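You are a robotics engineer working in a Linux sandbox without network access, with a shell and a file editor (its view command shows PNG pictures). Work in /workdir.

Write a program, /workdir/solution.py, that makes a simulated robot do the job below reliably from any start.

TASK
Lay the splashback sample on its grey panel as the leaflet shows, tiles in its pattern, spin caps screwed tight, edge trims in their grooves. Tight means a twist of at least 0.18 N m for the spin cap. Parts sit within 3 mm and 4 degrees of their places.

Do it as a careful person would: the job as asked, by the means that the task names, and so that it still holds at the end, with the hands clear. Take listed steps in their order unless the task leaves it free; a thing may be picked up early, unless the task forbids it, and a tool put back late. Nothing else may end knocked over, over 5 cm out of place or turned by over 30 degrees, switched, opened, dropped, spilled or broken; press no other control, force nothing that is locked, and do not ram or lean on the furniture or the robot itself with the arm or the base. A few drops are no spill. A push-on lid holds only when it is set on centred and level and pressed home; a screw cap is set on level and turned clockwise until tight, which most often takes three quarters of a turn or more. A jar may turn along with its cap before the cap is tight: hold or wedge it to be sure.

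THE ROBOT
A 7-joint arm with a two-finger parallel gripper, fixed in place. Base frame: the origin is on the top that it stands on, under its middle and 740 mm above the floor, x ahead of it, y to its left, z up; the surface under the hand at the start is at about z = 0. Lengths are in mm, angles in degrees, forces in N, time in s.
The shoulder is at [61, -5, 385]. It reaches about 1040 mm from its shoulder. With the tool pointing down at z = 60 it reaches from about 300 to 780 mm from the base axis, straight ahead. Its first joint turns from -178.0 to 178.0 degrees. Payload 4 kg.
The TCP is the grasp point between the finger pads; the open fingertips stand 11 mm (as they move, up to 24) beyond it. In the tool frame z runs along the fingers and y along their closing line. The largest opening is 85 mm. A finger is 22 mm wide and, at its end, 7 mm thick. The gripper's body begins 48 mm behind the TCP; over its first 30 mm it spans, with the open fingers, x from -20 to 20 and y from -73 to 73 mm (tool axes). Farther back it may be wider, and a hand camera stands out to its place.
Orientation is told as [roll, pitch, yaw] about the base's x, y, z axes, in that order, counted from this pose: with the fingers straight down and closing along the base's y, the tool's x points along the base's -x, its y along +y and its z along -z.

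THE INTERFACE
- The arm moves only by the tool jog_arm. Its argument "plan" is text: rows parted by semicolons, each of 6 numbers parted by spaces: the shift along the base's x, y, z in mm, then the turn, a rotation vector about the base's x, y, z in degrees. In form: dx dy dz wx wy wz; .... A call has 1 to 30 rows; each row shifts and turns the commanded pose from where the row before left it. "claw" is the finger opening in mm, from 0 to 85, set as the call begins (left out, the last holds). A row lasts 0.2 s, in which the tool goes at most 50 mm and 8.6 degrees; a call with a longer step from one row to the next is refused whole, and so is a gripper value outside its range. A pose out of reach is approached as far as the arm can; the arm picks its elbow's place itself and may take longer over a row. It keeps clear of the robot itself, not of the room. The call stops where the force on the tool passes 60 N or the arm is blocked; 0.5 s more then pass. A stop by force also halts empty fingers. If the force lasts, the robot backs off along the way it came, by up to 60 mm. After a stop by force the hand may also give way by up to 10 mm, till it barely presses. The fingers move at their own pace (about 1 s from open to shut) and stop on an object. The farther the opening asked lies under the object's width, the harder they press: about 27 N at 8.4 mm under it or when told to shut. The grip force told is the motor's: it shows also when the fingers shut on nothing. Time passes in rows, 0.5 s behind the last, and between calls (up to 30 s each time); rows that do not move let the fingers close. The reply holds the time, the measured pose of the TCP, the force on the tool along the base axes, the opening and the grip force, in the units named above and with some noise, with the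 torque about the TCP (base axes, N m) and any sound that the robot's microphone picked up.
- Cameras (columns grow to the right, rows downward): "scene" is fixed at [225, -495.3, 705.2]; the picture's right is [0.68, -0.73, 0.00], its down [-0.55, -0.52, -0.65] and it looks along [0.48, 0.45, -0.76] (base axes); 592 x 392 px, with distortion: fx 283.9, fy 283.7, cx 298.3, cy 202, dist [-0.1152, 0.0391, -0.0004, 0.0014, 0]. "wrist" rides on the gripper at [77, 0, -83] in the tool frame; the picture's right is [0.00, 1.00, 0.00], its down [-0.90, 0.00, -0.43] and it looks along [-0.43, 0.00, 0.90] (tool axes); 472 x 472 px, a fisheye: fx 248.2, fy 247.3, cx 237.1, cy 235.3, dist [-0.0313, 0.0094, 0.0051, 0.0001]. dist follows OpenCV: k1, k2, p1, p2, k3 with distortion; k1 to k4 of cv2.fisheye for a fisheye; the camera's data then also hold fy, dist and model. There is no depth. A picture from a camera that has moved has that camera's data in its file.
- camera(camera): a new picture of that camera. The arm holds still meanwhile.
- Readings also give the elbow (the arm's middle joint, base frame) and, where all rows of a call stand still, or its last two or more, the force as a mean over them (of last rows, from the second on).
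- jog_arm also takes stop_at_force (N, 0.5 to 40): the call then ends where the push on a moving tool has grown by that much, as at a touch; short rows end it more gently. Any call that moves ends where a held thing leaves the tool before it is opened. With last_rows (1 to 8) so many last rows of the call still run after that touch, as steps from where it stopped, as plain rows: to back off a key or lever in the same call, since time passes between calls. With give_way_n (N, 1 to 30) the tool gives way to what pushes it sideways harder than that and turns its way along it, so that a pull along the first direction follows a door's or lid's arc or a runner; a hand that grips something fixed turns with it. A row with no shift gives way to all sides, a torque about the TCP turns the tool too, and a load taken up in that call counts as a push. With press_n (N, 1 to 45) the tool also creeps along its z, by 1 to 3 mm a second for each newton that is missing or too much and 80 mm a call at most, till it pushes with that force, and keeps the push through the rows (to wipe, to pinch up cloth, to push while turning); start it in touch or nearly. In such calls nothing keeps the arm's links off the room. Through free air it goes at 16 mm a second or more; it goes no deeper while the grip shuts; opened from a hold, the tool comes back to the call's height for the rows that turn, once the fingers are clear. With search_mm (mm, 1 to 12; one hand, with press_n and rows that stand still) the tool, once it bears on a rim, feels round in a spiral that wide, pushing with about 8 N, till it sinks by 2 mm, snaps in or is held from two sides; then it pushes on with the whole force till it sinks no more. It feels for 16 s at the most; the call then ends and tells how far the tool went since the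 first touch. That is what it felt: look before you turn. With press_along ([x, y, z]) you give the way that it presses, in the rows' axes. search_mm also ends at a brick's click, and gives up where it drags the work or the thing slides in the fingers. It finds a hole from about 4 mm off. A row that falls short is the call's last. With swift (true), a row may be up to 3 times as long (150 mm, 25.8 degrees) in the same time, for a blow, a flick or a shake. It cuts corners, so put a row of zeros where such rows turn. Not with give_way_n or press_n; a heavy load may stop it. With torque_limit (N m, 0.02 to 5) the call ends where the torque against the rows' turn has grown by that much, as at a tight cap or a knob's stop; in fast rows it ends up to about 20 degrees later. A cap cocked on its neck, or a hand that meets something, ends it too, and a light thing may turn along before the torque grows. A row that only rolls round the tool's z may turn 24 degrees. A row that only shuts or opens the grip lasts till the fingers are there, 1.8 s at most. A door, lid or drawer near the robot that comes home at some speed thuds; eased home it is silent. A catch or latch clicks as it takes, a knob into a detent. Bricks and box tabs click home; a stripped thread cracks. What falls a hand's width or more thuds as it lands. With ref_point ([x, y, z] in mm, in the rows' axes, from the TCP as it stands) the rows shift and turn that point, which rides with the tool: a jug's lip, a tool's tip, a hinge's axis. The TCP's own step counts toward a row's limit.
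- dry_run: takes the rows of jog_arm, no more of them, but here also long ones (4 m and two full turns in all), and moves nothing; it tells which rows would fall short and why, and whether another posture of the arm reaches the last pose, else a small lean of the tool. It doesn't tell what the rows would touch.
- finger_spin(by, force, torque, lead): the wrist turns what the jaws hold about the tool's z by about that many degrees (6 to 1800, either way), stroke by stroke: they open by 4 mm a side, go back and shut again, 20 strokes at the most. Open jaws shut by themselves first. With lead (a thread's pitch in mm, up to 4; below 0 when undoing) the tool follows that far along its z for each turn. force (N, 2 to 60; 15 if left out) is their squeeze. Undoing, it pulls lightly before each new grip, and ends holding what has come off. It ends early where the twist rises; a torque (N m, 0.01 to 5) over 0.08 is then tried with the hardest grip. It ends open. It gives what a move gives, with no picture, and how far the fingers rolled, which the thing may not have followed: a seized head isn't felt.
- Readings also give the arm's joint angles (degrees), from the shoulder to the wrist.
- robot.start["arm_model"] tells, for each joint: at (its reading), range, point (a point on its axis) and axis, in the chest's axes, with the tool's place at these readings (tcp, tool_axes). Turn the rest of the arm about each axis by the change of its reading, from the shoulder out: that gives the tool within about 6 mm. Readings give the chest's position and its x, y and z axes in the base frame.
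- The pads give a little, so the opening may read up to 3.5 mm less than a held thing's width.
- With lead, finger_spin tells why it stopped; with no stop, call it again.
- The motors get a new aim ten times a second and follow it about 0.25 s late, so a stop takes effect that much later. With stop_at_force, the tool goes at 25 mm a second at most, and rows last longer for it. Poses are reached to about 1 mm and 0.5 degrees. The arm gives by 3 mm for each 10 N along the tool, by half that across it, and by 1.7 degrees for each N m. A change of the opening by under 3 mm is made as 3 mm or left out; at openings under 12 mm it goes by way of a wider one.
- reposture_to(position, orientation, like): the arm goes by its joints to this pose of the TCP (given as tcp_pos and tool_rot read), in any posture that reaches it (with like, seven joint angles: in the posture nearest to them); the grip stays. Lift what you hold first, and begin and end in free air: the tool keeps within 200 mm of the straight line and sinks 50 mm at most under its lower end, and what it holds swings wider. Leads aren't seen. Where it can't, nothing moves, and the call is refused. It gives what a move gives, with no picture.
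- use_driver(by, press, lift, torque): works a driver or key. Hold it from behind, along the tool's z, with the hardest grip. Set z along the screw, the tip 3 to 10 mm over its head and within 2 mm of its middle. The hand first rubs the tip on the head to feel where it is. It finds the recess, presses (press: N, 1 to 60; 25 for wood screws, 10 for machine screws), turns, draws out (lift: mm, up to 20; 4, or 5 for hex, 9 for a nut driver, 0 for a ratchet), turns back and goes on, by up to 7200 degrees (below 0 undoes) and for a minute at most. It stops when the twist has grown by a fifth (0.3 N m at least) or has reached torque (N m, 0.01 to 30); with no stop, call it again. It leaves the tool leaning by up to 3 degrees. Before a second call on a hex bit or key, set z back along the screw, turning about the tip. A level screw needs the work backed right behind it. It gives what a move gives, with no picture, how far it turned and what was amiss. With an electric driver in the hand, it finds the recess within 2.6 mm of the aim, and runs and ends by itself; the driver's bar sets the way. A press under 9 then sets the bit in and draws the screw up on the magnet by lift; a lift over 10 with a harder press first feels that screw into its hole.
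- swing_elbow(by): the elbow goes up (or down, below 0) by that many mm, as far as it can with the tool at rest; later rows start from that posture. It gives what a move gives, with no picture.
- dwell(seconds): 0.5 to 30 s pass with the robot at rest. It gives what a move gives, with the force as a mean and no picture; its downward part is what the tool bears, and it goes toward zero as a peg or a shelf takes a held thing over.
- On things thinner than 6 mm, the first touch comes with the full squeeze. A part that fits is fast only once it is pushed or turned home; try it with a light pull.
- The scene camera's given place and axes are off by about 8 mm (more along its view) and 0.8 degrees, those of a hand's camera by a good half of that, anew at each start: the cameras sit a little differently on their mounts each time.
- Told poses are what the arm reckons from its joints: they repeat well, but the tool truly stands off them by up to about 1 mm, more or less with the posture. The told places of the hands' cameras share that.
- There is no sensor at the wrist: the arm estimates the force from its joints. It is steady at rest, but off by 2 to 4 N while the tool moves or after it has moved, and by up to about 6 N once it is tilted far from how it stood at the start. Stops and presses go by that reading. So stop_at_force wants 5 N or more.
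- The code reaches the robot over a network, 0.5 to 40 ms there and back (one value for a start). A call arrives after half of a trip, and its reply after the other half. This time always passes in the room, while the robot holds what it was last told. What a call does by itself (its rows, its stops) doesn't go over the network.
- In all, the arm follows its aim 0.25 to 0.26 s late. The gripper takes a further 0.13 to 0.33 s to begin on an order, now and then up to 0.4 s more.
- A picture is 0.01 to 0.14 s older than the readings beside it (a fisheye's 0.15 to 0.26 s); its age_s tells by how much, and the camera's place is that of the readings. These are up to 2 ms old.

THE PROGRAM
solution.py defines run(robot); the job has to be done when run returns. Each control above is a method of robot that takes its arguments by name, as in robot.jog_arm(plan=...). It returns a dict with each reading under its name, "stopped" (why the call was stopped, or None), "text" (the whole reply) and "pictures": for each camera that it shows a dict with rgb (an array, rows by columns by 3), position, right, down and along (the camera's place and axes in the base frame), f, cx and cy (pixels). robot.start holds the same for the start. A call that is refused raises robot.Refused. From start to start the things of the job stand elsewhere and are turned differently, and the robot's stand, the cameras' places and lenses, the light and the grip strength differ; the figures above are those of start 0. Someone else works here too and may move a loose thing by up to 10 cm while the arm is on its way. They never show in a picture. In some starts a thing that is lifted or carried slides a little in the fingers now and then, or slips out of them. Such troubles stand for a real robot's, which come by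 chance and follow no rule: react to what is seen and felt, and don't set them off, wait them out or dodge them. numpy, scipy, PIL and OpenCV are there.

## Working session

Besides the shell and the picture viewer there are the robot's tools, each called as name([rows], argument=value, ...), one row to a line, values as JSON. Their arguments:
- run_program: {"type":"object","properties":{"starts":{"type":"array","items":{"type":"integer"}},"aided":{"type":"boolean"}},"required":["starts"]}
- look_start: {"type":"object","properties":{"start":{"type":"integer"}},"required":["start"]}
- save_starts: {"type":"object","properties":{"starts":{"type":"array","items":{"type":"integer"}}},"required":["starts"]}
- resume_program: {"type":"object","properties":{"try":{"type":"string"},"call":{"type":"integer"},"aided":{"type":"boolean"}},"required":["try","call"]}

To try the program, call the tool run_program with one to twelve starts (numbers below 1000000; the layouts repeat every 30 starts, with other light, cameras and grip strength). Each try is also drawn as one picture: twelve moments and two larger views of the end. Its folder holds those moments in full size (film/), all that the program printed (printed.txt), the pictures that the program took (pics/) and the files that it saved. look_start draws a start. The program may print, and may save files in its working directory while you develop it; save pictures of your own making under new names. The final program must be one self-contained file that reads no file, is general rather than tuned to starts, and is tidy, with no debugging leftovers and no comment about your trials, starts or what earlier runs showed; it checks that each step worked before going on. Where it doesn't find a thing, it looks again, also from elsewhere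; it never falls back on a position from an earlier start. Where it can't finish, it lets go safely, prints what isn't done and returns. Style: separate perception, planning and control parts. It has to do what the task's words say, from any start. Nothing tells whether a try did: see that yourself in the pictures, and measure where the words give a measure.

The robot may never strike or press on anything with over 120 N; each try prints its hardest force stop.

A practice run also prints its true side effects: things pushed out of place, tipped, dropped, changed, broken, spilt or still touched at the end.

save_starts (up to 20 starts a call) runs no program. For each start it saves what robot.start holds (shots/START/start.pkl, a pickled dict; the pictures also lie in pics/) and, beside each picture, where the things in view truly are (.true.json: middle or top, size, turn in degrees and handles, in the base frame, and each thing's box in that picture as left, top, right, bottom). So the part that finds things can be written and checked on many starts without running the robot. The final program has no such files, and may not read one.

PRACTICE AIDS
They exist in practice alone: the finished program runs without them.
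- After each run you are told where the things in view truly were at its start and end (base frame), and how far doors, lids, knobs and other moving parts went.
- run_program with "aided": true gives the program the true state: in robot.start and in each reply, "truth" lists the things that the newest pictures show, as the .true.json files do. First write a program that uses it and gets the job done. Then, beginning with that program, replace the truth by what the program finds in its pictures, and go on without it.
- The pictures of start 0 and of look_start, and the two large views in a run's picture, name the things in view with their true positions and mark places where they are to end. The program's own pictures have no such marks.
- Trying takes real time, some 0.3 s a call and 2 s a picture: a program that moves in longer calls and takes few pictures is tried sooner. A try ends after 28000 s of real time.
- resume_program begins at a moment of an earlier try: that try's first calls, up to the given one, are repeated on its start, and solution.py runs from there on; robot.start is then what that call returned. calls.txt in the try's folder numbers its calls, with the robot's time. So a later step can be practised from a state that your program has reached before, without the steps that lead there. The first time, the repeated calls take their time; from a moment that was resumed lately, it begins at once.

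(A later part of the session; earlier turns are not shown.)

```bash
cd /workdir && cat src/f_room.py
```

```text
KIT = {"blue": (TILE, "blue", 3), "green": (TILE, "green", 3), "cream": (TILE, "cream", 3), "cap": (CAP, "red", 4),
       "long trim": (LONG_TRIM, "grey", 1), "short trim": (SHORT_TRIM, "grey", 2), "post": (POST, "grey", 4)}
ROBOT_STAND = [Box.span((-100, 123), (-131, 220), (76, 103)), Box.span((-105, 105), (-105, 105), (0, 76)),
               Box.span((-90, -20), (137, 207), (0, 900)), Box.span((-85, 115), (-85, 85), (0, 330))]
LEAFLET_SHEET = Box.span((-218, 218), (0, 310), (-25, 1)).moved(SHEET)
FURNITURE = [LEAFLET_SHEET, Box.span((-218, 218), (60, 240), (0, 105)), Box.span((-260, 420), (215, 800), (0, 450))]
BEHIND_ROBOT = Box.span((-1500, 1500), (-1500, -680), (0, 1500))
BENCH = Box.span((-565, 620), (-600, 195), (-50, 80))      # these four in the leaflet's frame


def paint_of(kind, T):
    """The paint that a part at the pose T shows from above."""
    return "bare" if KIT[kind][0] is TILE and T[2, 2] < -0.35 else KIT[kind][1]


class Part:
    """A part of the kit and where it is. `slot` is the place in the sample that it fills, if it does."""

    def __init__(self, kind, T, score):
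        self.kind, self.T, self.score, self.slot = kind, T, score, None
        self.shape = KIT[kind][0]
        self.tried = []         # the grasps that have been tried on it as it lies
        self.studied = False    # whether it has been looked at from all sides since it was last touched

    @property
    def paint(self):
        return paint_of(self.kind, self.T)

    @property
    def middle(self):
        return apply(self.T, self.shape.middle)

    def boxes(self):
        return [box.moved(self.T) for box in self.shape.boxes]


class Room:
    """What is known of the things around the robot."""

    def __init__(self):
        self.panel = self.leaflet = None
        self.trays, self.parts = [], []
        self.phantoms = []              # what looked like a part on the panel, though the fingers found nothing there
        self.dropped = []               # the kinds of the parts that have been lost from sight, the latest first
        self.unexplored = 275.0         # below this height there may be things that are not known yet

    def move_panel(self, T):
        T = shifted(T, Z * (PANEL_TOP - T[2, 3]))
        for part in self.parts:
            if part.slot:
                part.T = T @ inverse(self.panel) @ part.T
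        self.panel = T

    def sample(self):
        """The shape of the panel with the tiles that are laid on it."""
        shape, placed = Shape("sample", PANEL.boxes), [part for part in self.parts if part.slot]
        shape.hiders = [box.moved(part.slot.local) for part in placed for box in part.shape.hiders or part.shape.boxes[:1]]
        shape.step, shape.edges, shape.rounded = 8.0, PANEL.edges, PANEL.rounded
        for x, y in (part.slot.local[:2, 3] for part in placed if part.shape is TILE):
            shape.rectangle((x - 49.55, x + 49.55), (y - 24.55, y + 24.55), TILE_HEIGHT, plain=True)
        return shape

    def furniture(self):
        return [] if self.leaflet is None else [box.moved(self.leaflet) for box in FURNITURE]

    def tall_things(self):
        return self.furniture() + [box for box in self.part_boxes() if box.high[2] > 120]

    def floors(self):
        things = self.trays + ([] if self.panel is None else [(PANEL, self.panel)])
        return [box.moved(T) for shape, T in things for box in shape.boxes]

    def part_boxes(self, but=None):
        """The boxes of all parts but one, or but those of a list."""
        return [box for part in self.parts if part not in (but if isinstance(but, list) else [but]) for box in part.boxes()]

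    def loose(self, kind=None):
        return [part for part in self.parts if not part.slot and kind in (None, part.kind)]

    def heights(self, but):
        """A function that gives, for points, the height of the highest thing at that place."""
        image = np.zeros((1000, 1000), np.float32)
        for box in sorted(ROBOT_STAND + self.furniture() + self.floors() + self.part_boxes(but), key=lambda box: box.high[2]):
            cv2.fillConvexPoly(image, cv2.convexHull(np.round(box.corners()[:, :2] / 2 + 500).astype(np.int32)), float(box.high[2]))
        return lambda points: sample(image, np.round(points[..., :2] / 2 + 500))

    def obstacles(self, but=None):
        unknown = [] if self.leaflet is None else [BEHIND_ROBOT.moved(self.leaflet)]
        if self.unexplored:
            unknown.append(Box.span((-2000, 2000), (-2000, 2000), (0, self.unexplored)))
        return ROBOT_STAND + self.furniture() + self.floors() + self.part_boxes(but) + unknown

    def levels(self, point, reach):
        """The heights of what a thing near the point may rest on."""
        tiles = [box for part in self.parts if part.shape is TILE and tilt_of(part.T) < 2 for box in part.boxes() if box.high[2] < point[2] + 2]
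        boxes = [box for box in self.floors() + tiles if box.distance(np.r_[point[:2], box.T[2, 3]]) < reach]
        covered = any(box.grown((-reach, -reach, 1)).distance(np.r_[point[:2], box.high[2]]) < 0 for box in boxes)
        sunk = np.linalg.norm(np.array(POCKETS + SHORT_GROOVES + [LONG_GROOVE]) - apply(inverse(self.panel), point)[:2], axis=1).min() < 8
        return sorted({round(box.high[2]) for box in boxes} | (set() if covered else {0}) | ({PANEL_TOP - POCKET_DEPTH} if sunk else set()))

    def on_panel(self, part):
        return np.all(np.abs(apply(inverse(self.panel) @ part.T, part.shape.points))[:, :2] < PANEL.boxes[0].half[:2], 1).any()

    def missing(self, kind):
        return KIT[kind][2] - sum(part.kind == kind for part in self.parts)

    def forget(self, part):
        self.parts = [other for other in self.parts if other is not part]
        self.dropped = [part.kind] + [kind for kind in self.dropped if kind != part.kind]

    def add(self, part, views):
        """Take in a part. If the kit is complete already, it must be a known one that has been moved here from near by."""
        def distance(other):
            return np.linalg.norm(other.middle - part.middle)

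        if any(other.kind == part.kind and distance(other) < 15 for other in self.phantoms):
            return False
        if self.missing(part.kind) <= 0:
            stale = [other for other in self.loose(part.kind) if distance(other) < 130 and not any(self.in_sight(other, view) for view in views)]
            if part.score < 0.42 or not stale:
                return False
            self.parts.remove(min(stale, key=distance))
        self.parts.append(part)
        return True

    def in_sight(self, part, view):
        """Whether the picture shows most of the part, from near by and from above."""
        points, eye = part.shape.skin(part.T), view.pose[:3, 3]
        if part.shape.stands_tall(part.T):
            return np.mean(view.shows(apply(part.T, part.shape.points))) > 0.3 and np.linalg.norm(eye - part.middle) < 300
        hidden = np.any([box.hides(points, eye) for box in self.hiders(part.middle, part)], 0)
        return np.mean(view.shows(points) & ~hidden) > 0.5 and unit(eye - part.middle)[2] > 0.5

    def hiders(self, point, but=None, reach=60):
        near = [box for box in self.part_boxes(but) if box.distance(point) < reach]
        return near + ROBOT_STAND[:1] + self.furniture()[:1]


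def attitudes(shape, heading):
    """The ways in which a part may be turned: first the usual ones, then the rare ones."""
    def turned(headings, tips, rolls=(0,)):
        return [turn(Z, a) @ turn(X, b) @ turn(Z, c) for a in headings for b in tips for c in rolls]

    if shape is TILE:
        return turned(heading + np.arange(0, 180, 6), [0]), \
            turned(heading + np.arange(0, 180, 10), (-15, 15)) + turned(heading + np.arange(0, 180, 10), (-12, 12), [90])
    if shape is POST:
        return turned(range(0, 90, 10), [0]), \
            turned(range(0, 360, 12), (99, 85)) + turned(range(0, 360, 20), (25, 60), (0, 30, 60))
    if shape is CAP:
        return turned([0], [0]), turned(range(0, 180, 12), [90]) + turned(range(0, 360, 30), (25, 60))
    return turned(heading + np.arange(-3, 3.1, 1), (0, 90, -90)), turned(heading + np.arange(-6, 6.1, 1.5), (180, 45, -45, 135, -135))


def fallen(heading, face_down):
    """All the ways in which a tile may come to lie after a fall, as one list."""
    tips = [(0, 0)] + list(itertools.product(range(0, 360, 45), (10, 22, 35, 48, 62, 78)))
    return [[turn(Z, heading + yaw) @ turn(turn(Z, axis) @ X, tip) @ turn(X, 180 * face_down) for yaw in range(0, 180, 9) for axis, tip in tips]]


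def seen_through(shape, T, views, room):
    """The share of the panel's marks that show although a thing at the pose T would hide them."""
    found, count = 0.0, 10
    for view in views:
        relative = inverse(view.pose) @ room.panel
        marks = Matches(view, PANEL, relative, 1.5)
        hidden = shape.boxes[0].moved(T).grown(-1).hides(apply(room.panel, marks.points), view.pose[:3, 3])
        found, count = found + np.sum(marks.weight * hidden * (np.abs(marks.errors(relative)) < 0.8)), count + hidden.sum()
    return found / count


def judge(kind, T, views, room, but=None, free=ANY_WAY, reaches=(5, 3, 2, 1.5), stiffness=0.02):
    """Fit a part of that kind near the pose T; returns its pose and a score from its edges and its colour."""
    shape, paint = KIT[kind][0], paint_of(kind, T)
    point = apply(T, shape.middle)
    T, score = fit(shape, T, views, free, reaches, stiffness, room.hiders(point, but, 60 + np.ptp(shape.points[:, 0]) / 2))
    colour = np.mean(sorted(painted(shape, T, np.zeros((1, 3)), [view], paint)[0] for view in views)[-2:])
    panel = PANEL.boxes[0].moved(shifted(room.panel, -Z * POCKET_DEPTH * (paint == "grey")))
    sunk = -min(clearance(apply(T, np.r_[shape.points, [shape.middle]]), room.part_boxes(but) + [panel]), 0)
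    if shape.ends:
        score *= np.clip(1.5 - 2.5 * seen_through(shape, T, views, room), 0, 1)
    if shape.ends and abs(T[2, 2]) > 0.9:       # on edge, it looks much the same either way up
        tongue_up = fit(shape.ridge, T if T[2, 2] > 0 else T @ UPSET, views, SLIDING, (2, 1.5), 20)[1] > 0.22
        score *= 1 if tongue_up == (T[2, 2] < 0) else 0.65
    glare = 0.3 * (shape is TILE and but is not None)      # a known tile may look white in places
    return T, score * np.clip(colour / 0.8 + glare, 0, 1) * np.clip(1.6 - sunk / 4, 0, 1)


def supported(shape, T, room, but):
    """Whether a thing at the pose T touches other things on all sides of its middle, without sinking into them."""
    points, middle = apply(T, shape.points), apply(T, shape.middle)
    gaps = np.min([points[:, 2]] + [box.distance(points) for box in room.floors() + room.hiders(middle, but, 160)], 0)
    around = (points[gaps < 2.5] - middle) @ np.array([turn(Z, a) @ X for a in range(0, 360, 30)]).T
    return gaps.min() > -2.5 and around.max(0, initial=-99).min() > -3


def settle(kind, T, score, views, room, but=None, others=()):
    """Parts mostly lie flat on a known level. That is tried near the pose T and near the others, and taken unless T is clearly better."""
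    shape, fits = KIT[kind][0], []
    for start in (start for start in (T, *others) if shape.slope(start) < (25 if shape.ends else 9)):
        middle = apply(start, shape.middle)
        for guess in (shape.resting(shape.resting_turn(start), *middle[:2], level) for level in room.levels(middle, 12)):
            if abs(apply(guess, shape.middle)[2] - middle[2]) < 8:
                flat, flat_score = judge(kind, guess, views, room, but, RISING, (4, 2, 1.5), np.array([0.02, 0.02, 6, 0.02]))
                rise = flat[2, 3] - guess[2, 3]
                fits.append((shifted(flat, -Z * rise), flat_score * np.clip(1.4 - abs(rise) / 4, 0, 1)))
    flat, flat_score = max(fits, key=lambda result: result[1], default=(T, 0))
    leans = shape.slope(T) > 9 or abs(T[2, 0]) > 0.02 if shape.ends else shape.slope(T) > 3
    if flat_score > (0.85 if leans and supported(shape, T, room, but) else 0.7) * score:
        T, score = flat, max(score, flat_score)
    if shape is CAP and 10 < tilt_of(T) < 170:      # it has no front: its y is taken to be level
        side = unit(np.cross(Z, T[:3, 2]))
        T = pose(T[:3, 3], np.c_[np.cross(side, T[:3, 2]), side, T[:3, 2]])
    return T, score


def identify(kind, paint, points, views, room, any_way):
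    """The best pose of a part of that kind that makes a patch of the paint, given as points, and its score."""
    shape = KIT[kind][0]
    middle, heading, (length, _) = main_axis(points)
    views, size = facing(views, middle, 3), np.ptp(shape.points[:, 0])
    along, across = (max(12, abs(size - length) / 2 + 8) if size > 50 else 12), (21 if shape is TILE else 12)
    levels = np.array(room.levels(middle + Z * 20 * any_way, size / 2 + 8), float)
    shifts = lattice(np.arange(-along, along + 1, 3), np.arange(-across, across + 1, 3 if shape is TILE else 2), levels) @ turn(Z, heading).T
    best = (None, 0.0)
    for turns in fallen(heading, paint == "bare") if any_way else attitudes(shape, heading):
        if views and best[1] < 0.5:
            guesses = search(shape, [shape.resting(R, *middle[:2], 0) for R in turns], shifts, views[:2], 16 if any_way else 5, paint)
            best = max([best] + [judge(kind, T, views, room) for T in guesses], key=lambda result: result[1])
    return settle(kind, *best, views, room) if best[1] else best


def patches(view, paint, room):
    """The patches of a paint that lie on the bench, each as points on the table's plane."""
    mask = view.paints[paint]
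    if paint == "grey":
        outline = view.project(PANEL.boxes[0].moved(room.panel).grown(2).outline(10))
        on_panel = cv2.fillConvexPoly(np.zeros(mask.shape, np.uint8), cv2.convexHull(np.round(outline).astype(np.int32)), 1)
        green = view.rgb[..., 1].astype(np.uint8)
        mask = mask * ((on_panel == 0) | (green > 1.13 * cv2.medianBlur(green, 61)))
    eye, found = view.pose[:3, 3], []
    for pixels in blobs(cv2.morphologyEx(mask, cv2.MORPH_OPEN, np.ones((4, 4), np.uint8)), 40):
        points = view.ground(pixels[::len(pixels) // 400 + 1], 0.0)
        hidden = np.any([box.grown(4).hides(points, eye) for box in ROBOT_STAND + room.furniture()], 0)
        keep = ~hidden & (BENCH.moved(room.leaflet).distance(points) < 0) & (unit(eye - points)[:, 2] > 0.55)
        if keep.mean() > 0.3:
            cut = sample(cv2.erode(view.clear, np.ones((7, 7)), borderValue=0), pixels).min() < 1 or not keep.all()
            found.append((cut, np.linalg.norm(points.mean(0) - eye), points[keep], len(pixels) / len(points), eye))
    return found


def discover(views, room, paint, kinds, any_way=False):
    """Add to the room those parts of the kinds that show the paint in the pictures and are not known yet.

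    With `any_way` a tile is sought that has fallen, and may lie on top of others.
    """
    failed = []
    for *_, points, pixels_each, eye in sorted((p for view in views for p in patches(view, paint, room)), key=lambda p: p[:2]):
        while not any_way or (room.missing(kinds[0]) > 0 and len(failed) < 4):
            known = [box for part in room.parts if not any_way or part.paint == paint for box in part.boxes()]
            near = [box.grown(4) for box in known if box.distance(points).min() < 70]
            points = points[~np.any([box.hides(points, eye) for box in near] + [np.zeros(len(points))], 0)]
            area = len(points) * pixels_each * (np.linalg.norm(points.mean(0) - eye) / 248) ** 2 if len(points) > 8 else 0
            if area < (1200 if KIT[kinds[0]][0] is TILE else 220):
                break
            floor = room.levels(points.mean(0), 1)[-1]
            raised = eye + (points - eye) * (1 - (floor + 16) / eye[2])
            middle, _, (length, _) = main_axis(raised)
            if sum(np.linalg.norm(middle - other) < 15 for other in failed) > 1:
                break
            fits = [(kind, *identify(kind, paint, raised, views, room, any_way)) for kind in kinds
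                    if paint != "grey" or (length > 70) != (kind == "post") or 55 < length < 110]
            kind, T, score = max(fits, key=lambda result: result[2], default=(None, None, 0))
            if score < SURE * (1.5 if any_way else 1) or not room.add(Part(kind, T, score), views):
                failed.append(middle)
                break


def paint_share(part, views, room):
    """The largest share of the part's place that shows its colour in a picture; 0 where that colour may be something else's."""
    if part.paint == "grey" and (room.on_panel(part) or part.shape.stands_tall(part.T)):
        return 0.0
    return max(painted(part.shape, part.T, np.zeros((1, 3)), [view], part.paint)[0] for view in views)


def study(trim, views, room):
    """Work out anew how a trim lies, from pictures taken all round it; returns False if it is not there."""
    shape, heading, fits = trim.shape, yaw_of(trim.T), []
    across = lattice([0], np.arange(-18, 19, 1.5), np.arange(0, max(27, trim.middle[2] + 9), 3)) @ turn(Z, heading).T
    for roll in range(0, 360, 45):
        poses = [shape.resting(turn(Z, heading + d) @ turn(X, roll), *trim.middle[:2], 0) for d in (-1.4, -0.7, 0, 0.7, 1.4)]
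        T, _ = fit(shape, search(shape, poses, across, views, 1, trim.paint)[0], views)
        T = search(shape.ends, [T], np.outer(np.arange(-40, 41), T[:3, 0]), views, 1)[0]
        fits.append(judge(trim.kind, T, views, room, trim))
    fits.sort(key=lambda result: -result[1])
    T, score = settle(trim.kind, *fits[0], views, room, trim, [fits[0][0] @ UPSET] + [T for T, _ in fits[1:4]])
    if score >= SURE:
        trim.T, trim.score = T, score
    return score >= SURE


def track_trim(trim, views, room):
    """A trim mirrors its surroundings, so from a few pictures only a level shift is believed; of one on end, only a shift across the view."""
    if trim.shape.stands_tall(trim.T):
        across = unit(np.cross(Z, trim.middle - views[0].pose[:3, 3]))
        T, score = fit(trim.shape, trim.T, views, np.r_[across, 0, 0, 0][None], stiffness=0.3)
    else:
        T, score = judge(trim.kind, trim.T, views, room, trim, SLIDING, stiffness=np.array([0.1, 0.1, 0.5]))
    trim.T = T if score >= SURE and apart(T, trim.T)[0] < 5 else trim.T
    trim.studied &= score >= 0.8 * SURE
    return score >= 0.8 * SURE or paint_share(trim, views, room) > 0.5


def track(part, views, room, also=()):
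    """Bring a part's pose up to date, looking near it and near the poses `also`; returns False if the pictures show that it is no longer there."""
    seen = [view for view in facing(views, part.middle, 4) if room.in_sight(part, view)][:3]
    if not seen:
        return True
    if part.shape.ends:
        return track_trim(part, seen, room)
    near = [part.T, *also] + search(part.shape, [part.T], lattice(np.arange(-7.5, 8, 1.5), np.arange(-7.5, 8, 1.5), [0]), seen, 1, part.paint)
    T, score = max((judge(part.kind, guess, seen, room, part) for guess in near), key=lambda result: result[1])
    if score < 0.5 and part.shape in (POST, CAP):       # it may have been tipped
        tipped = [part.T @ pose(R=turn(Z, heading) @ turn(X, tip) @ turn(Z, -heading)) for heading in range(0, 360, 45) for tip in (9, 18)]
        guesses = search(part.shape, tipped, lattice(range(-6, 7, 2), range(-6, 7, 2), (0, 2, 4, 6)), seen, 3)
        T, score = max([(T, score)] + [judge(part.kind, guess, seen, room, part) for guess in guesses], key=lambda result: result[1])
    T, score = settle(part.kind, T, score, seen, room, part, near)
    if score >= SURE and (len(seen) > 1 or score > 1.5 * fit(part.shape, part.T, seen, SLIDING, (1.5,), 50)[1]):
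        part.T, part.score = T, score
        return True
    return fit(part.shape, part.T, seen, SLIDING, (2, 1.5))[1] >= 0.8 * SURE or paint_share(part, seen, room) > 0.8


def review(views, room):
    """Bring the loose parts up to date with new pictures: forget those that are gone, add those that have come."""
    for part in room.loose():
        if not track(part, views, room):
            room.forget(part)
    for paint in ("blue", "green", "red", "cream", "grey"):
        discover(views, room, paint, [kind for kind in KIT if KIT[kind][1] == paint])
    for kind in [kind for kind in room.dropped if KIT[kind][0] is TILE]:
        discover(views, room, kind, [kind], True)
        discover(views, room, "bare", [kind], True)
    room.dropped = [kind for kind in room.dropped if room.missing(kind) > 0]


def relocate(shape, T, views, hiders=()):
    """The pose of a tray or the panel, and the score. If it is not clearly where it was, it is sought a hand's width around."""
    kept = fit(shape, T, views, SLIDING, (6, 3, 2), hiders=hiders)
    if kept[1] > 0.48:
        return kept
    poses = [T @ flat_pose(0, 0, 0, yaw) for yaw in np.arange(-36, 37, 1.5)]
    guesses = search(shape, poses, lattice(range(-120, 121, 4), range(-120, 121, 4), [0]), views, 4, points=100)
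    moved = best_fit(shape, guesses, views, free=SLIDING, reaches=(6, 3, 2), hiders=hiders)
    return moved if moved[1] > max(1.3 * kept[1], 0.4) else kept


def track_panel(views, room, hiders=()):
    """The panel's pose as the pictures show it, and the score."""
    hiders = list(hiders) + [box for part in room.loose() if room.on_panel(part) for box in part.boxes()]
    rough, score = relocate(room.sample(), room.panel, views, hiders)
    placed = [box.moved(rough @ inverse(room.panel)) for part in room.parts if part.slot for box in part.boxes()]
    return fit(PANEL, rough, views, RISING, (2, 1.5), np.array([0.5, 0.5, 3, 2]), hiders + placed)[0], score


def track_trays(views, room, point):
    """Bring the pose of the tray under the point up to date, if there is one."""
    for n, (shape, T) in enumerate(room.trays):
        if shape.boxes[0].moved(T).distance(point) < 30:
            hiders = ROBOT_STAND + room.furniture()
            T, score = relocate(shape, T, views, hiders)
            room.trays[n] = (shape, T) if score > SURE else room.trays[n]


def lengthwise(shape, T, view):
    """A trim's pose T, slid along its length if the picture clearly shows its end elsewhere."""
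    way = np.r_[T[:3, 0], 0, 0, 0]
    fits = [fit(shape.ends, nudged(T, way * shift), [view], way[None], (1.5,), 5) for shift in range(-25, 26)]
    here, best = (max(some, key=lambda result: result[1]) for some in (fits[24:27], fits))
    return best[0] if best[1] > max(SURE, 1.35 * here[1] + 0.03) else T


def in_hand(part, grasp, view):
    """The grasp as the picture shows it, and its score. Between the pads a part can only slide and swivel.

    One picture hardly tells how deep and how level a grey part sits; of these only a clear swivel is believed.
    """
    axes, believed, grey = np.kron(np.eye(2), view.tool[:3, :3].T), view.tool @ inverse(grasp), part.paint == "grey"
    believed = lengthwise(part.shape, believed, view) if part.shape.ends else believed
    kept = fit(part.shape, believed, [view], axes, (3, 2, 1.5), np.array([1.5, 3, 5 + 55 * grey, 8, 4 + 56 * grey, 6]))
    pads = view.tool @ pose(Z * 15)
    poses = [pads @ pose(R=turn(Y, a)) @ inverse(pads) @ believed for a in range(-42, 43, 3)]
    shifts = lattice(np.arange(-14, 15, 2), [0], np.arange(-4, 15, 2)) @ axes[:3, :3]
    guesses = [believed] + search(part.shape, poses, shifts, [view], 3, part.paint)
    slid = best_fit(part.shape, guesses, [view], free=axes, stiffness=np.array([0.05, 2, 0.05, 5, 0.1, 5]))
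    clear = apart(slid[0], believed)[1] > 10 and slid[1] > max(1.3 * kept[1], 0.4) if grey else slid[1] > 1.15 * kept[1] + 0.03
    T, score = slid if clear else kept
    return inverse(T) @ view.tool, score


def on_tongue(part, grasp, view, panel):
    """The grasp of a trim that stands with its tongue on the panel, whose pose is taken from the same picture."""
    held = view.tool @ inverse(grasp)
    level = part.shape.resting(turn(Z, yaw_of(held)), *apply(held, part.shape.middle)[:2], panel[2, 3])
    T, _ = fit(part.shape, lengthwise(part.shape, level, view), [view], SLIDING, (3, 2, 1.5), np.array([0.5, 0.5, 3]))
    return inverse(shifted(T, Z * (PANEL_TOP - panel[2, 3]))) @ view.tool
```

```bash
cd /workdir && cat src/k_kin.py src/l_route.py src/m_grasp.py
```

```text
class Kinematics:
    """Joint angles for tool poses, one answer for each place of the elbow and flip of the wrist."""
    SWIVELS = np.array([0, 15, -15, 30, -30, 45, -45, 60, -60, 75, -75], float)
    MAST = np.array([-55.0, 172.0])        # the upright pole on the robot's own foot plate

    def __init__(self, start):
        model, chest = start["arm_model"], np.array(start["chest position"])
        self.axes, self.points = unit(model["axis"]), np.array(model["point"]) + chest
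        self.at, self.limits = np.array(model["at"]), np.array(model["range"])
        self.tool = pose(np.array(model["tcp"]) + chest, np.array(model["tool_axes"]).T)
        tool, joints = self.forward(np.zeros((1, 7)))
        self.shoulder = np.r_[joints[0, 0, :2], joints[0, 1, 2]]
        self.upper, self.fore, self.hand = np.diff(np.r_[joints[0, [1, 3, 5], 2], tool[0, 2, 3]])

    def forward(self, q):
        """Tool poses and a point on each joint for the rows of joint angles q."""
        R, p, joints = np.tile(np.eye(3), (len(q), 1, 1)), np.zeros((len(q), 3)), []
        for axis, point, change in zip(self.axes, self.points, (q - self.at).T):
            joints.append(R @ point + p)
            R = R @ Rotation.from_rotvec(np.outer(change, axis), degrees=True).as_matrix()
            p = joints[-1] - R @ point
        T = np.tile(np.eye(4), (len(q), 1, 1))
        T[:, :3, :3], T[:, :3, 3] = R @ self.tool[:3, :3], R @ self.tool[:3, 3] + p
        return T, np.stack(joints, 1)

    def links(self, q):
        """Points along the middle of the arm, from above the shoulder to the flange."""
        joints = self.forward(q)[1][:, [1, 3, 5, 6]]
        share = np.array([0.25, 0.5, 0.75, 1])[:, None]
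        return (joints[:, :-1, None] * (1 - share) + joints[:, 1:, None] * share).reshape(len(q), -1, 3)[:, 1:]

    def _solve(self, wrist, R, swivel, flip):
        reach = np.linalg.norm(wrist - self.shoulder, axis=1)
        line = unit(wrist - self.shoulder)
        side = unit(np.cross(Z, line))
        rise = np.arccos(np.clip((self.upper ** 2 + reach ** 2 - self.fore ** 2) / (2 * self.upper * reach), -1, 1))
        out = np.cos(swivel)[:, None] * np.cross(line, side) + np.sin(swivel)[:, None] * side
        upper = np.cos(rise)[:, None] * line + np.sin(rise)[:, None] * out
        fore = unit(line * reach[:, None] - upper * self.upper)
        ahead = np.where(np.sum(upper[:, :2] * line[:, :2], 1) < 0, -1, 1)
        q1, q2 = np.arctan2(ahead * upper[:, 1], ahead * upper[:, 0]), ahead * np.arccos(upper[:, 2])
        arm = Rotation.from_euler("ZY", np.c_[q1, q2])
        local = arm.inv().apply(fore)
        q3, q4 = np.arctan2(local[:, 1], local[:, 0]), np.arccos(np.clip(local[:, 2], -1, 1))
        W = (arm * Rotation.from_euler("ZY", np.c_[q3, q4])).inv().as_matrix() @ R @ turn(Z, 180)
        q5, q6 = np.arctan2(flip * W[:, 1, 2], flip * W[:, 0, 2]), flip * np.arccos(np.clip(W[:, 2, 2], -1, 1))
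        q7 = np.arctan2(flip * W[:, 2, 1], -flip * W[:, 2, 0])
        return np.degrees(np.c_[q1, q2, -q3, q4, -q5, q6, -q7])

    def postures(self, tools):
        """Joint angles (poses, choices, 7) and the strain of each, which is infinite where out of reach."""
        tools, choices = np.reshape(tools, (-1, 4, 4)), 2 * len(self.SWIVELS)
        T = np.repeat(tools, choices, 0)
        swivel = np.tile(np.radians(self.SWIVELS), 2 * len(tools))
        flip = np.tile(np.repeat([1, -1], len(self.SWIVELS)), len(tools))
        wrist = T[:, :3, 3] - self.hand * T[:, :3, 2]
        q = self._solve(wrist, T[:, :3, :3], swivel, flip)
        q = self._solve(2 * wrist - self.forward(q)[1][:, 5], T[:, :3, :3], swivel, flip)
        room = np.minimum(q - self.limits[:, 0], self.limits[:, 1] - q)
        strain = np.sum(np.clip(1 - room / [30, 20, 30, 6, 35, 20, 35], 0, None) ** 2, 1) * 4
        wrist_freedom = np.hypot(np.sin(np.radians(q[:, 5])), 0.4 * np.cos(np.radians(q[:, 4])))
        strain += 8 * np.clip(1 - wrist_freedom / 0.45, 0, None) ** 2 + 2 * np.clip(1 - np.abs(q[:, 1]) / 15, 0, None)
        strain += 1.3 * np.abs(swivel) + 0.5 * (flip < 0) + np.clip(1 - q[:, 3] / 25, 0, None) * 3
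        strain[np.any(room < [5, 5, 5, 1, 8, 4, 8], 1) | (q[:, 3] < 10)] = np.inf
        mast = np.linalg.norm(self.links(q)[..., :2] - self.MAST, axis=2).min(1)
        strain += np.where(mast < 110, np.inf, 2 * np.clip((170 - mast) / 60, 0, None) ** 2)
        return q.reshape(-1, choices, 7), strain.reshape(-1, choices)



@functools.lru_cache(None)
def hand_points(gap, step):
    boxes = hand_boxes(gap)
    return np.concatenate([box.surface(step if box.high[2] > -15 else 2.5 * step) for box in boxes])


ARM_RADIUS = 65.0
JOINT_COST = np.array([1, 1, 1.5, 1, 1.5, 1.5, 0.7]) / 200


class Router:
    """Finds postures for tool poses, and ways between them that keep clear of the room."""

    def __init__(self, kinematics, room):
        self.kinematics, self.room = kinematics, room

    def options(self, tools, near):
        """For each tool pose its cheapest posture, coming from the joint angles `near`, and the cost."""
        q, strain = self.kinematics.postures(tools)
        cost = strain + np.abs(q - near) @ JOINT_COST
        pick = np.arange(len(q)), cost.argmin(1)
        return q[pick], cost[pick]

    def clearances(self, q, body):
        """For each row of joint angles, the clearance of the arm and of the points `body` on its tool."""
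        obstacles, tall = self.room.obstacles(), self.room.tall_things()
        for tool, link in zip(self.kinematics.forward(q)[0], self.kinematics.links(q)):
            yield min(clearance(apply(tool, body), obstacles), clearance(link, tall, 100) - ARM_RADIUS)

    def _clear(self, way, body):
        """Whether the way keeps its distance from all things; near its ends it may be as close as the ends are."""
        q = np.concatenate([np.linspace(a, b, int(np.abs(b - a).max() / 3) + 2) for a, b in zip(way, way[1:])])
        first, last = self.clearances(q[[0, -1]], body)
        steps = np.arange(len(q))
        gain = 2 * np.maximum(steps - 1.5, 0)
        needed = np.minimum(18, np.minimum(first - 2 + gain, last - 2 + gain[::-1]))
        order = np.argsort(steps % 4, kind="stable")
        return all(gap >= least for gap, least in zip(self.clearances(q[order], body), needed[order]))

    def _via(self, q, body, level, radius=None):
        """A posture near q with the body above the level, and the tool upright at that distance from the base if one is given; as a list."""
        T = self.kinematics.forward(q[None])[0][0]
        if radius:
            T = pointing_down(unit(T[:3, 3] * (1, 1, 0)) * radius + Z * T[2, 3], np.degrees(np.arctan2(-T[0, 1], T[1, 1])))
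        rise = max(0, level - apply(T, body)[:, 2].min())
        if not radius and rise < 3:
            return [q]
        found, cost = self.options(shifted(T, Z * rise), q)
        return [found[0]] if np.isfinite(cost[0]) else []

    def _exit(self, q, body):
        """The postures that lead from q to where the hand is free to rise: out from under the robot's foot plate, if need be."""
        T = self.kinematics.forward(q[None])[0][0]
        steps = [turn(Z, a) @ unit(T[:3, 3] * (1, 1, 0)) * d for d in (35, 70, 110) for a in (0, 40, -40, 80, -80)]
        found, cost = self.options(np.array([shifted(T, step + Z * 4) for step in steps]), q)
        ways = [[q]] + [[q, out] for out in found[np.isfinite(cost)]]
        return next((way for way in ways if self._clear(way + (self._via(way[-1], body, 180) or way[-1:]), body)), [q])

    def _ways(self, a, b, body):
        """Ways from a to b, the low ones first: what slips from the fingers there does not fall far."""
        yield [a, b]
        leave, arrive = self._exit(a, body), self._exit(b, body)[::-1]
        a, b = leave[-1], arrive[0]
        for level in (55, 84, 105, 135, 200, 290, 370):
            up, down = self._via(a, body, level), self._via(b, body, level)
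            for shares, radii in (((), [None]), ((0.33, 0.67), [None]), ((0.5,), (480, 400, 340)), ((0.25,), (480, 400)),
                                  ((0.2, 0.7), (400, 340)), ((0, 1), [400]), ((0, 0.5, 1), (400, 340, 480))):
                for radius in radii:
                    yield leave + up + [q for share in shares for q in self._via(a + (b - a) * share, body, level, radius)] + down + arrive

    def route(self, a, b, body):
        """Postures that lead from a to b in short legs, or None."""
        for way in self._ways(a, b, body):
            if self._clear(way, body):
                legs = [(p, q) for p, q in zip(way, way[1:]) if np.abs(q - p).max() > 0.01]
                return [stop for p, q in legs for stop in np.linspace(p, q, int(np.abs(q - p)[:6].max() / 70) + 2)[1:]]
        return None

    def viewpoints(self, point, height, near, body, yaws=None):
        """Postures that put the camera about `height` over the point, with the tool near one of the yaws; the best first."""
        outward = unit((point - self.kinematics.shoulder) * (1, 1, 0))
        tools, penalty = [], []
        for turned, rise, out, lean in itertools.product(range(-150, 181, 30), (0, 50, 110), (0, 70, -70, 150), (0, 20)):
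            yaw = turned + (yaws[0] if yaws else 0)
            R = turn(np.cross(Z, outward), lean) @ turn(Z, yaw) @ TOOL_DOWN
            tools.append(pose(point + Z * (height + rise) + outward * out - R @ CAMERA, R))
            off = min(abs((yaw - wanted + 180) % 360 - 180) for wanted in yaws or [yaw])
            penalty.append(rise / 35 + abs(out) / 50 + lean / 12 + off / 25)
        q, cost = self.options(np.array(tools), near)
        cost += penalty
        return (q[k] for k in np.argsort(cost) if np.isfinite(cost[k]) and next(self.clearances(q[k, None], body)) >= 22)


Grasp = collections.namedtuple("Grasp", "H width cost exact")       # H is the tool's pose in the part's frame
Stop = collections.namedtuple("Stop", "tool way posture opening")   # `way` leads from the tool's pose to that of the posture
Transfer = collections.namedtuple("Transfer", "part grasp pick place goal target cost")
Shove = collections.namedtuple("Shove", "part stop way")
SLIGHT, STEEP = (0, -10, 10, -20, 20, -32, 32), (-44, 44, -52, 52, -60, 60)


def grasp_family(frames, width, spots, leans, exact=False):
    """Grasps that close along y of a frame and come from its z side, leaning about the closing line.

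    A spot is (shift along x, depth of the pads' lowest corner under the frame, cost). Only the
    exact grasps serve to fit a part into the sample; the others serve to turn it over.
    """
    for F, flip, lean, (shift, depth, cost) in itertools.product(frames, (0, 180), leans, spots):
        R = turn(Z, flip) @ turn(Y, lean) @ TOOL_DOWN
        reach = (depth - 11 * abs(R[2, 0])) / -R[2, 2]
        yield Grasp(F @ pose(X * shift + R[:, 2] * (reach - fingertip(width)), R), width, cost + abs(shift) / 20, exact)


def blindness(shape, H):
    """A cost for holding a part so that the camera sees it at a grazing angle, or sees neither of its ends."""
    eye, axis = apply(H, CAMERA), H[:3, :3] @ CAMERA_AXIS
    elevation = np.degrees(np.arcsin(unit(eye - shape.middle)[2]))
    end = np.array([np.sign(H[0, 0]) * shape.points[:, 0].max(), 0, shape.points[:, 2].max()])
    return max(0, 45 - elevation) / 8 + 2.0 * (unit(end - eye) @ axis < np.cos(np.radians(49)))


@functools.lru_cache(None)
def grasps_of(shape):
    on_side, over = pose(R=turn(Y, 90)), pose(R=turn(X, 180))
    if shape is POST:
        straight, diagonal = ([flat_pose(0, 0, 31, yaw + a) for a in (0, 90)] for yaw in (0, 45))
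        lying, rolled, base = ([flat_pose(0, 0, z, yaw + roll) @ on_side for yaw in range(0, 360, 90) for roll in rolls]
                               for z, rolls in ((27, [0]), (27, (-22, 22)), (2, [0])))
        families = [grasp_family(diagonal, 12.5, [(0, 12, 0)], SLIGHT + (-45, 45), True),
                    grasp_family(straight, 14, [(0, 12, 0.8)], SLIGHT + (-45, 45), True),
                    grasp_family(lying, 14, [(0, 6, 0), (-4, 5, 1), (4, 6, 1), (-9, 3.5, 2)], SLIGHT + STEEP),
                    grasp_family(rolled, 14, [(0, 2.5, 2), (-6, 1.5, 2.5)], SLIGHT + STEEP[:2]),
                    grasp_family(base, 26, [(0, 3, 2), (6, 3, 2.5), (-6, 3, 2.5)], SLIGHT + STEEP[:2])]
    elif shape is CAP:
        standing = [flat_pose(0, 0, 15, yaw) for yaw in range(0, 180, 15)]
        around = [pose(shape.middle, turn(Z, yaw) @ turn(Y, a)) for yaw in range(0, 180, 30) for a in range(0, 360, 15) if yaw == 0 or a % 90 == 45]
        families = [grasp_family(standing, 27.3, [(0, 8, 0), (0, 4, 0.5)], SLIGHT, True),
                    grasp_family(around, 27.3, [(0, 4, 0), (0, 1, 1)], [0])]
    elif shape is TILE:
        spots = [(shift, depth, cost) for shift in (0, -14, 14, -28, 28) for depth, cost in ((7.5, 0), (5.5, 0.3))]
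        askew = [pose(shape.middle, turn(X, roll)) for roll in (-26, 26, 154, 206)]
        rims = [flat_pose(0, 0, TILE_HEIGHT / 2, yaw) @ pose(Y * reach, turn(X, -90)) for yaw, reach in ((0, 25), (90, 50), (180, 25), (270, 50))]
        families = [grasp_family([pose(Z * TILE_HEIGHT)], 50, spots, SLIGHT, True),
                    grasp_family([pose(Z * TILE_HEIGHT)], 50, [(shift, 8, 0.5) for shift in (0, -20, 20, -36, 36)], STEEP + (-32, 32)),
                    grasp_family([over], 50, [(shift, 8, 0.5) for shift in (0, -20, 20, -36, 36)], STEEP + (-32, 32, -16, 16, 0)),
                    grasp_family(askew, 49.3, [(shift, 10, 2.5) for shift in (0, -28, 28)], (0, -20, 20, -40, 40)),
                    grasp_family(rims, TILE_HEIGHT, [(shift, 16, 2) for shift in (0, -18, 18)], (0, -20, 20, -40, 40))]
    else:
        shifts = (0, -15, 15, -30, 30, -45, 45)
        sides = [pose((0, 0, TRIM_HEIGHT / 2), turn(X, a)) for a in (90, -90)]
        families = [grasp_family([pose(Z * TRIM_HEIGHT)], 12, [(shift, 7, 0) for shift in shifts], SLIGHT, True),
                    grasp_family([pose(Z * TRIM_HEIGHT), pose(Z * TONGUE) @ over], 12, [(shift, 13, 0.5) for shift in shifts], (-20, 20, -32, 32, -44, 44)),
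                    grasp_family(sides, TRIM_HEIGHT, [(shift, 4.5, 0) for shift in shifts], (0, -20, 20, -32, 32, -44, 44))]
    grasps = []
    for grasp in itertools.chain(*families):
        points = apply(inverse(grasp.H), shape.points)
        gaps = [box.distance(points).min() for box in hand_boxes(grasp.width)]
        if min(gaps) > -0.8 and min(gaps[-5:]) > 5:
            grasps.append(grasp._replace(cost=grasp.cost + grasp.exact * blindness(shape, grasp.H)))
    return grasps


def lookalikes(shape, T):
    """The poses in which a part looks just as it does at T."""
    step = 90 if shape is POST else 15 if shape is CAP else 180
    return [T @ flat_pose(0, 0, 0, yaw) for yaw in range(0, 360, step)]


def lean_of(tools):
    return np.degrees(np.arccos(np.clip(-tools[..., 2, 2], -1, 1)))


class Goal:
    """Where a part may be set down: poses with their costs, and the height from which it comes down.

    The fingertips stay above `floor`, so the part may have to be let go a little above its target.
    A goal with no slot is just a place to put the part down, to be taken again with another grasp.
    """

    def __init__(self, targets, rise, floor=0.0, slot=None):
        self.targets, self.costs = np.reshape([T for T, _ in targets], (-1, 4, 4)), np.array([cost for _, cost in targets])
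        self.rise, self.floor, self.slot = rise, floor, slot

    def tools(self, targets, grasp):
        tools = targets @ grasp.H
        tips = Box.CORNERS * (11, grasp.width / 2 + 7.3, 0) + Z * fingertip(grasp.width)
        tools[..., 2, 3] = np.maximum(tools[..., 2, 3], self.floor - np.min(tools[..., 2, :3] @ tips.T, -1))
        return tools


class Slot:
    """A place in the sample, for a part of some kind; `local` is its pose on the panel.

    `entry` is the height above it at which the part first meets the sample. `cell` is a tile's column and row.
    """

    def __init__(self, name, kind, local, entry, cell=(0, 0)):
        self.name, self.kind, self.local, self.entry, self.cell = name, kind, local, entry, cell
        self.shape = KIT[kind][0]
        # A trim is sighted from beside its groove. A cap is in when it rests on its thread.
        self.aside = pose(unit(local[:3, 3] * (1, 1, 0)).round() * 9 * ("trim" in kind))
        self.slack = 22.0 if kind == "cap" else 1.2 if "trim" in kind else 2.7
        along = [(0, 0, 0), (0, 0.7, 0), (0, -0.7, 0), (0.9, 0, 0), (-0.9, 0, 0), (0, 0, 0.3), (0, 0, -0.3)]
        around = [(0.3 * cell[0], 0.3 * cell[1], 0), (0, 0, 0), (0.8, 0, 0), (-0.8, 0, 0), (0, 0.8, 0), (0, -0.8, 0)]
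        self.tries = along if "trim" in kind else around         # offsets x, y, yaw in the place's axes

    def goal(self, panel):
        """Where the arm cannot stand upright, a near tile is let go with its outer edge raised."""
        hinge, row = pose(Y * 25), self.cell[1]
        targets = [(T, tip / 3) for tip in ((0, 4, 8, 12, 16) if row < 0 else (0,))
                   for T in lookalikes(self.shape, panel @ self.local @ hinge @ pose(R=turn(X, -tip)) @ inverse(hinge))]
        return Goal(targets, self.entry + 25, panel[2, 3] + 0.5 + TILE_HEIGHT * (row != 0 or "trim" in self.kind), self)

    def offset(self, T, panel):
        """How far a part at the pose T is off this place: shift and rotation vector in the place's axes."""
        local = inverse(panel @ self.local) @ T
        return min((difference(np.eye(4), like) for like in lookalikes(self.shape, local)), key=lambda d: np.linalg.norm(d[3:]))

    def holds(self, T, panel, lenience=1.0):
        """Whether a part at the pose T sits well in this place."""
        d = self.offset(T, panel)
        return np.linalg.norm(d[:3]) < 2.6 * lenience and np.linalg.norm(d[3:5 if self.shape is CAP else 6]) < 3.5 * lenience

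    def within_reach(self, T, panel):
        """Whether a part at the pose T gets into this place without being lifted: a cap by turning, a tile by pushing."""
        d = self.offset(T, panel)
        aside, tilt = np.hypot(*apply(inverse(panel @ self.local) @ T, self.shape.middle)[:2]), np.hypot(*d[3:5])
        if self.shape is CAP:
            return aside < 7 and d[2] < self.slack + 3 and tilt < 25
        if self.shape is TILE:
            return (aside < 14 and abs(d[2]) < 1.5 and tilt < 2 and abs(d[5]) < 12) or (aside < 4 and d[2] < 15 and tilt < 18 and abs(d[5]) < 4)
        return self.holds(T, panel)

    def correction(self, T, panel):
        """The push that a tile at the pose T still needs, as (point, direction, run-up); None if it sits well.

        One that is stuck between its posts is pressed down, and one that stands out on an open side is pushed toward them.
        """
        place, half = panel @ self.local, TILE.boxes[0].half
        local = nudged(np.eye(4), self.offset(T, panel))
        spots = lattice((-30, 0, 30), (-8, 0, 8), [TILE_HEIGHT])
        rise = apply(local, spots)[:, 2] - TILE_HEIGHT
        if rise.max() > 1.5:
            return apply(place, spots[np.argmax(rise - np.abs(spots[:, :2]).sum(1) / 60)] - Z * 2), -Z, rise.max() + 9
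        for axis in np.flatnonzero(self.cell):
            out, side = np.eye(3)[axis] * self.cell[axis], np.eye(3)[1 - axis]
            corners = apply(local, [out * half + s * side * half for s in (-1, 1)]) @ out - half[axis]
            if corners.max() > (1.8 if axis == 1 and self.cell[1] < 0 else 0.9):
                along = np.clip(corners[1] - corners[0], -1, 1) * 0.45 * half[1 - axis]
                return apply(place, out * (half[axis] - 0.3) + side * along + Z * 2.5), -place[:3, :3] @ out, corners.max() + 5
        return None


def slots_for(pattern):
    """All places, in the leaflet's order."""
    columns, rows = {0: "centre", -1: "left", 1: "right"}, {0: "middle", 1: "far", -1: "near"}
    corners = {f"{rows[np.sign(y)]} {columns[np.sign(x)]}": (x, y) for x, y in POCKETS}
    standing = POST_HEIGHT - POCKET_DEPTH
    return [Slot(f"{name} post", "post", pose((*at, -POCKET_DEPTH)), POCKET_DEPTH) for name, at in corners.items()] \
        + [Slot(f"{rows[j]} {columns[i]} tile", pattern[i, j], pose((*PITCH * (i, j), 0)), standing, (i, j)) for j in rows for i in columns] \
        + [Slot(f"{name} cap", "cap", pose((*at, TILE_HEIGHT)), standing - TILE_HEIGHT) for name, at in corners.items()] \
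        + [Slot("long trim", "long trim", pose((*LONG_GROOVE, -TONGUE)), TILE_HEIGHT)] \
        + [Slot(f"{columns[np.sign(x)]} trim", "short trim", flat_pose(x, y, -TONGUE, 90), TILE_HEIGHT) for x, y in SHORT_GROOVES]
```

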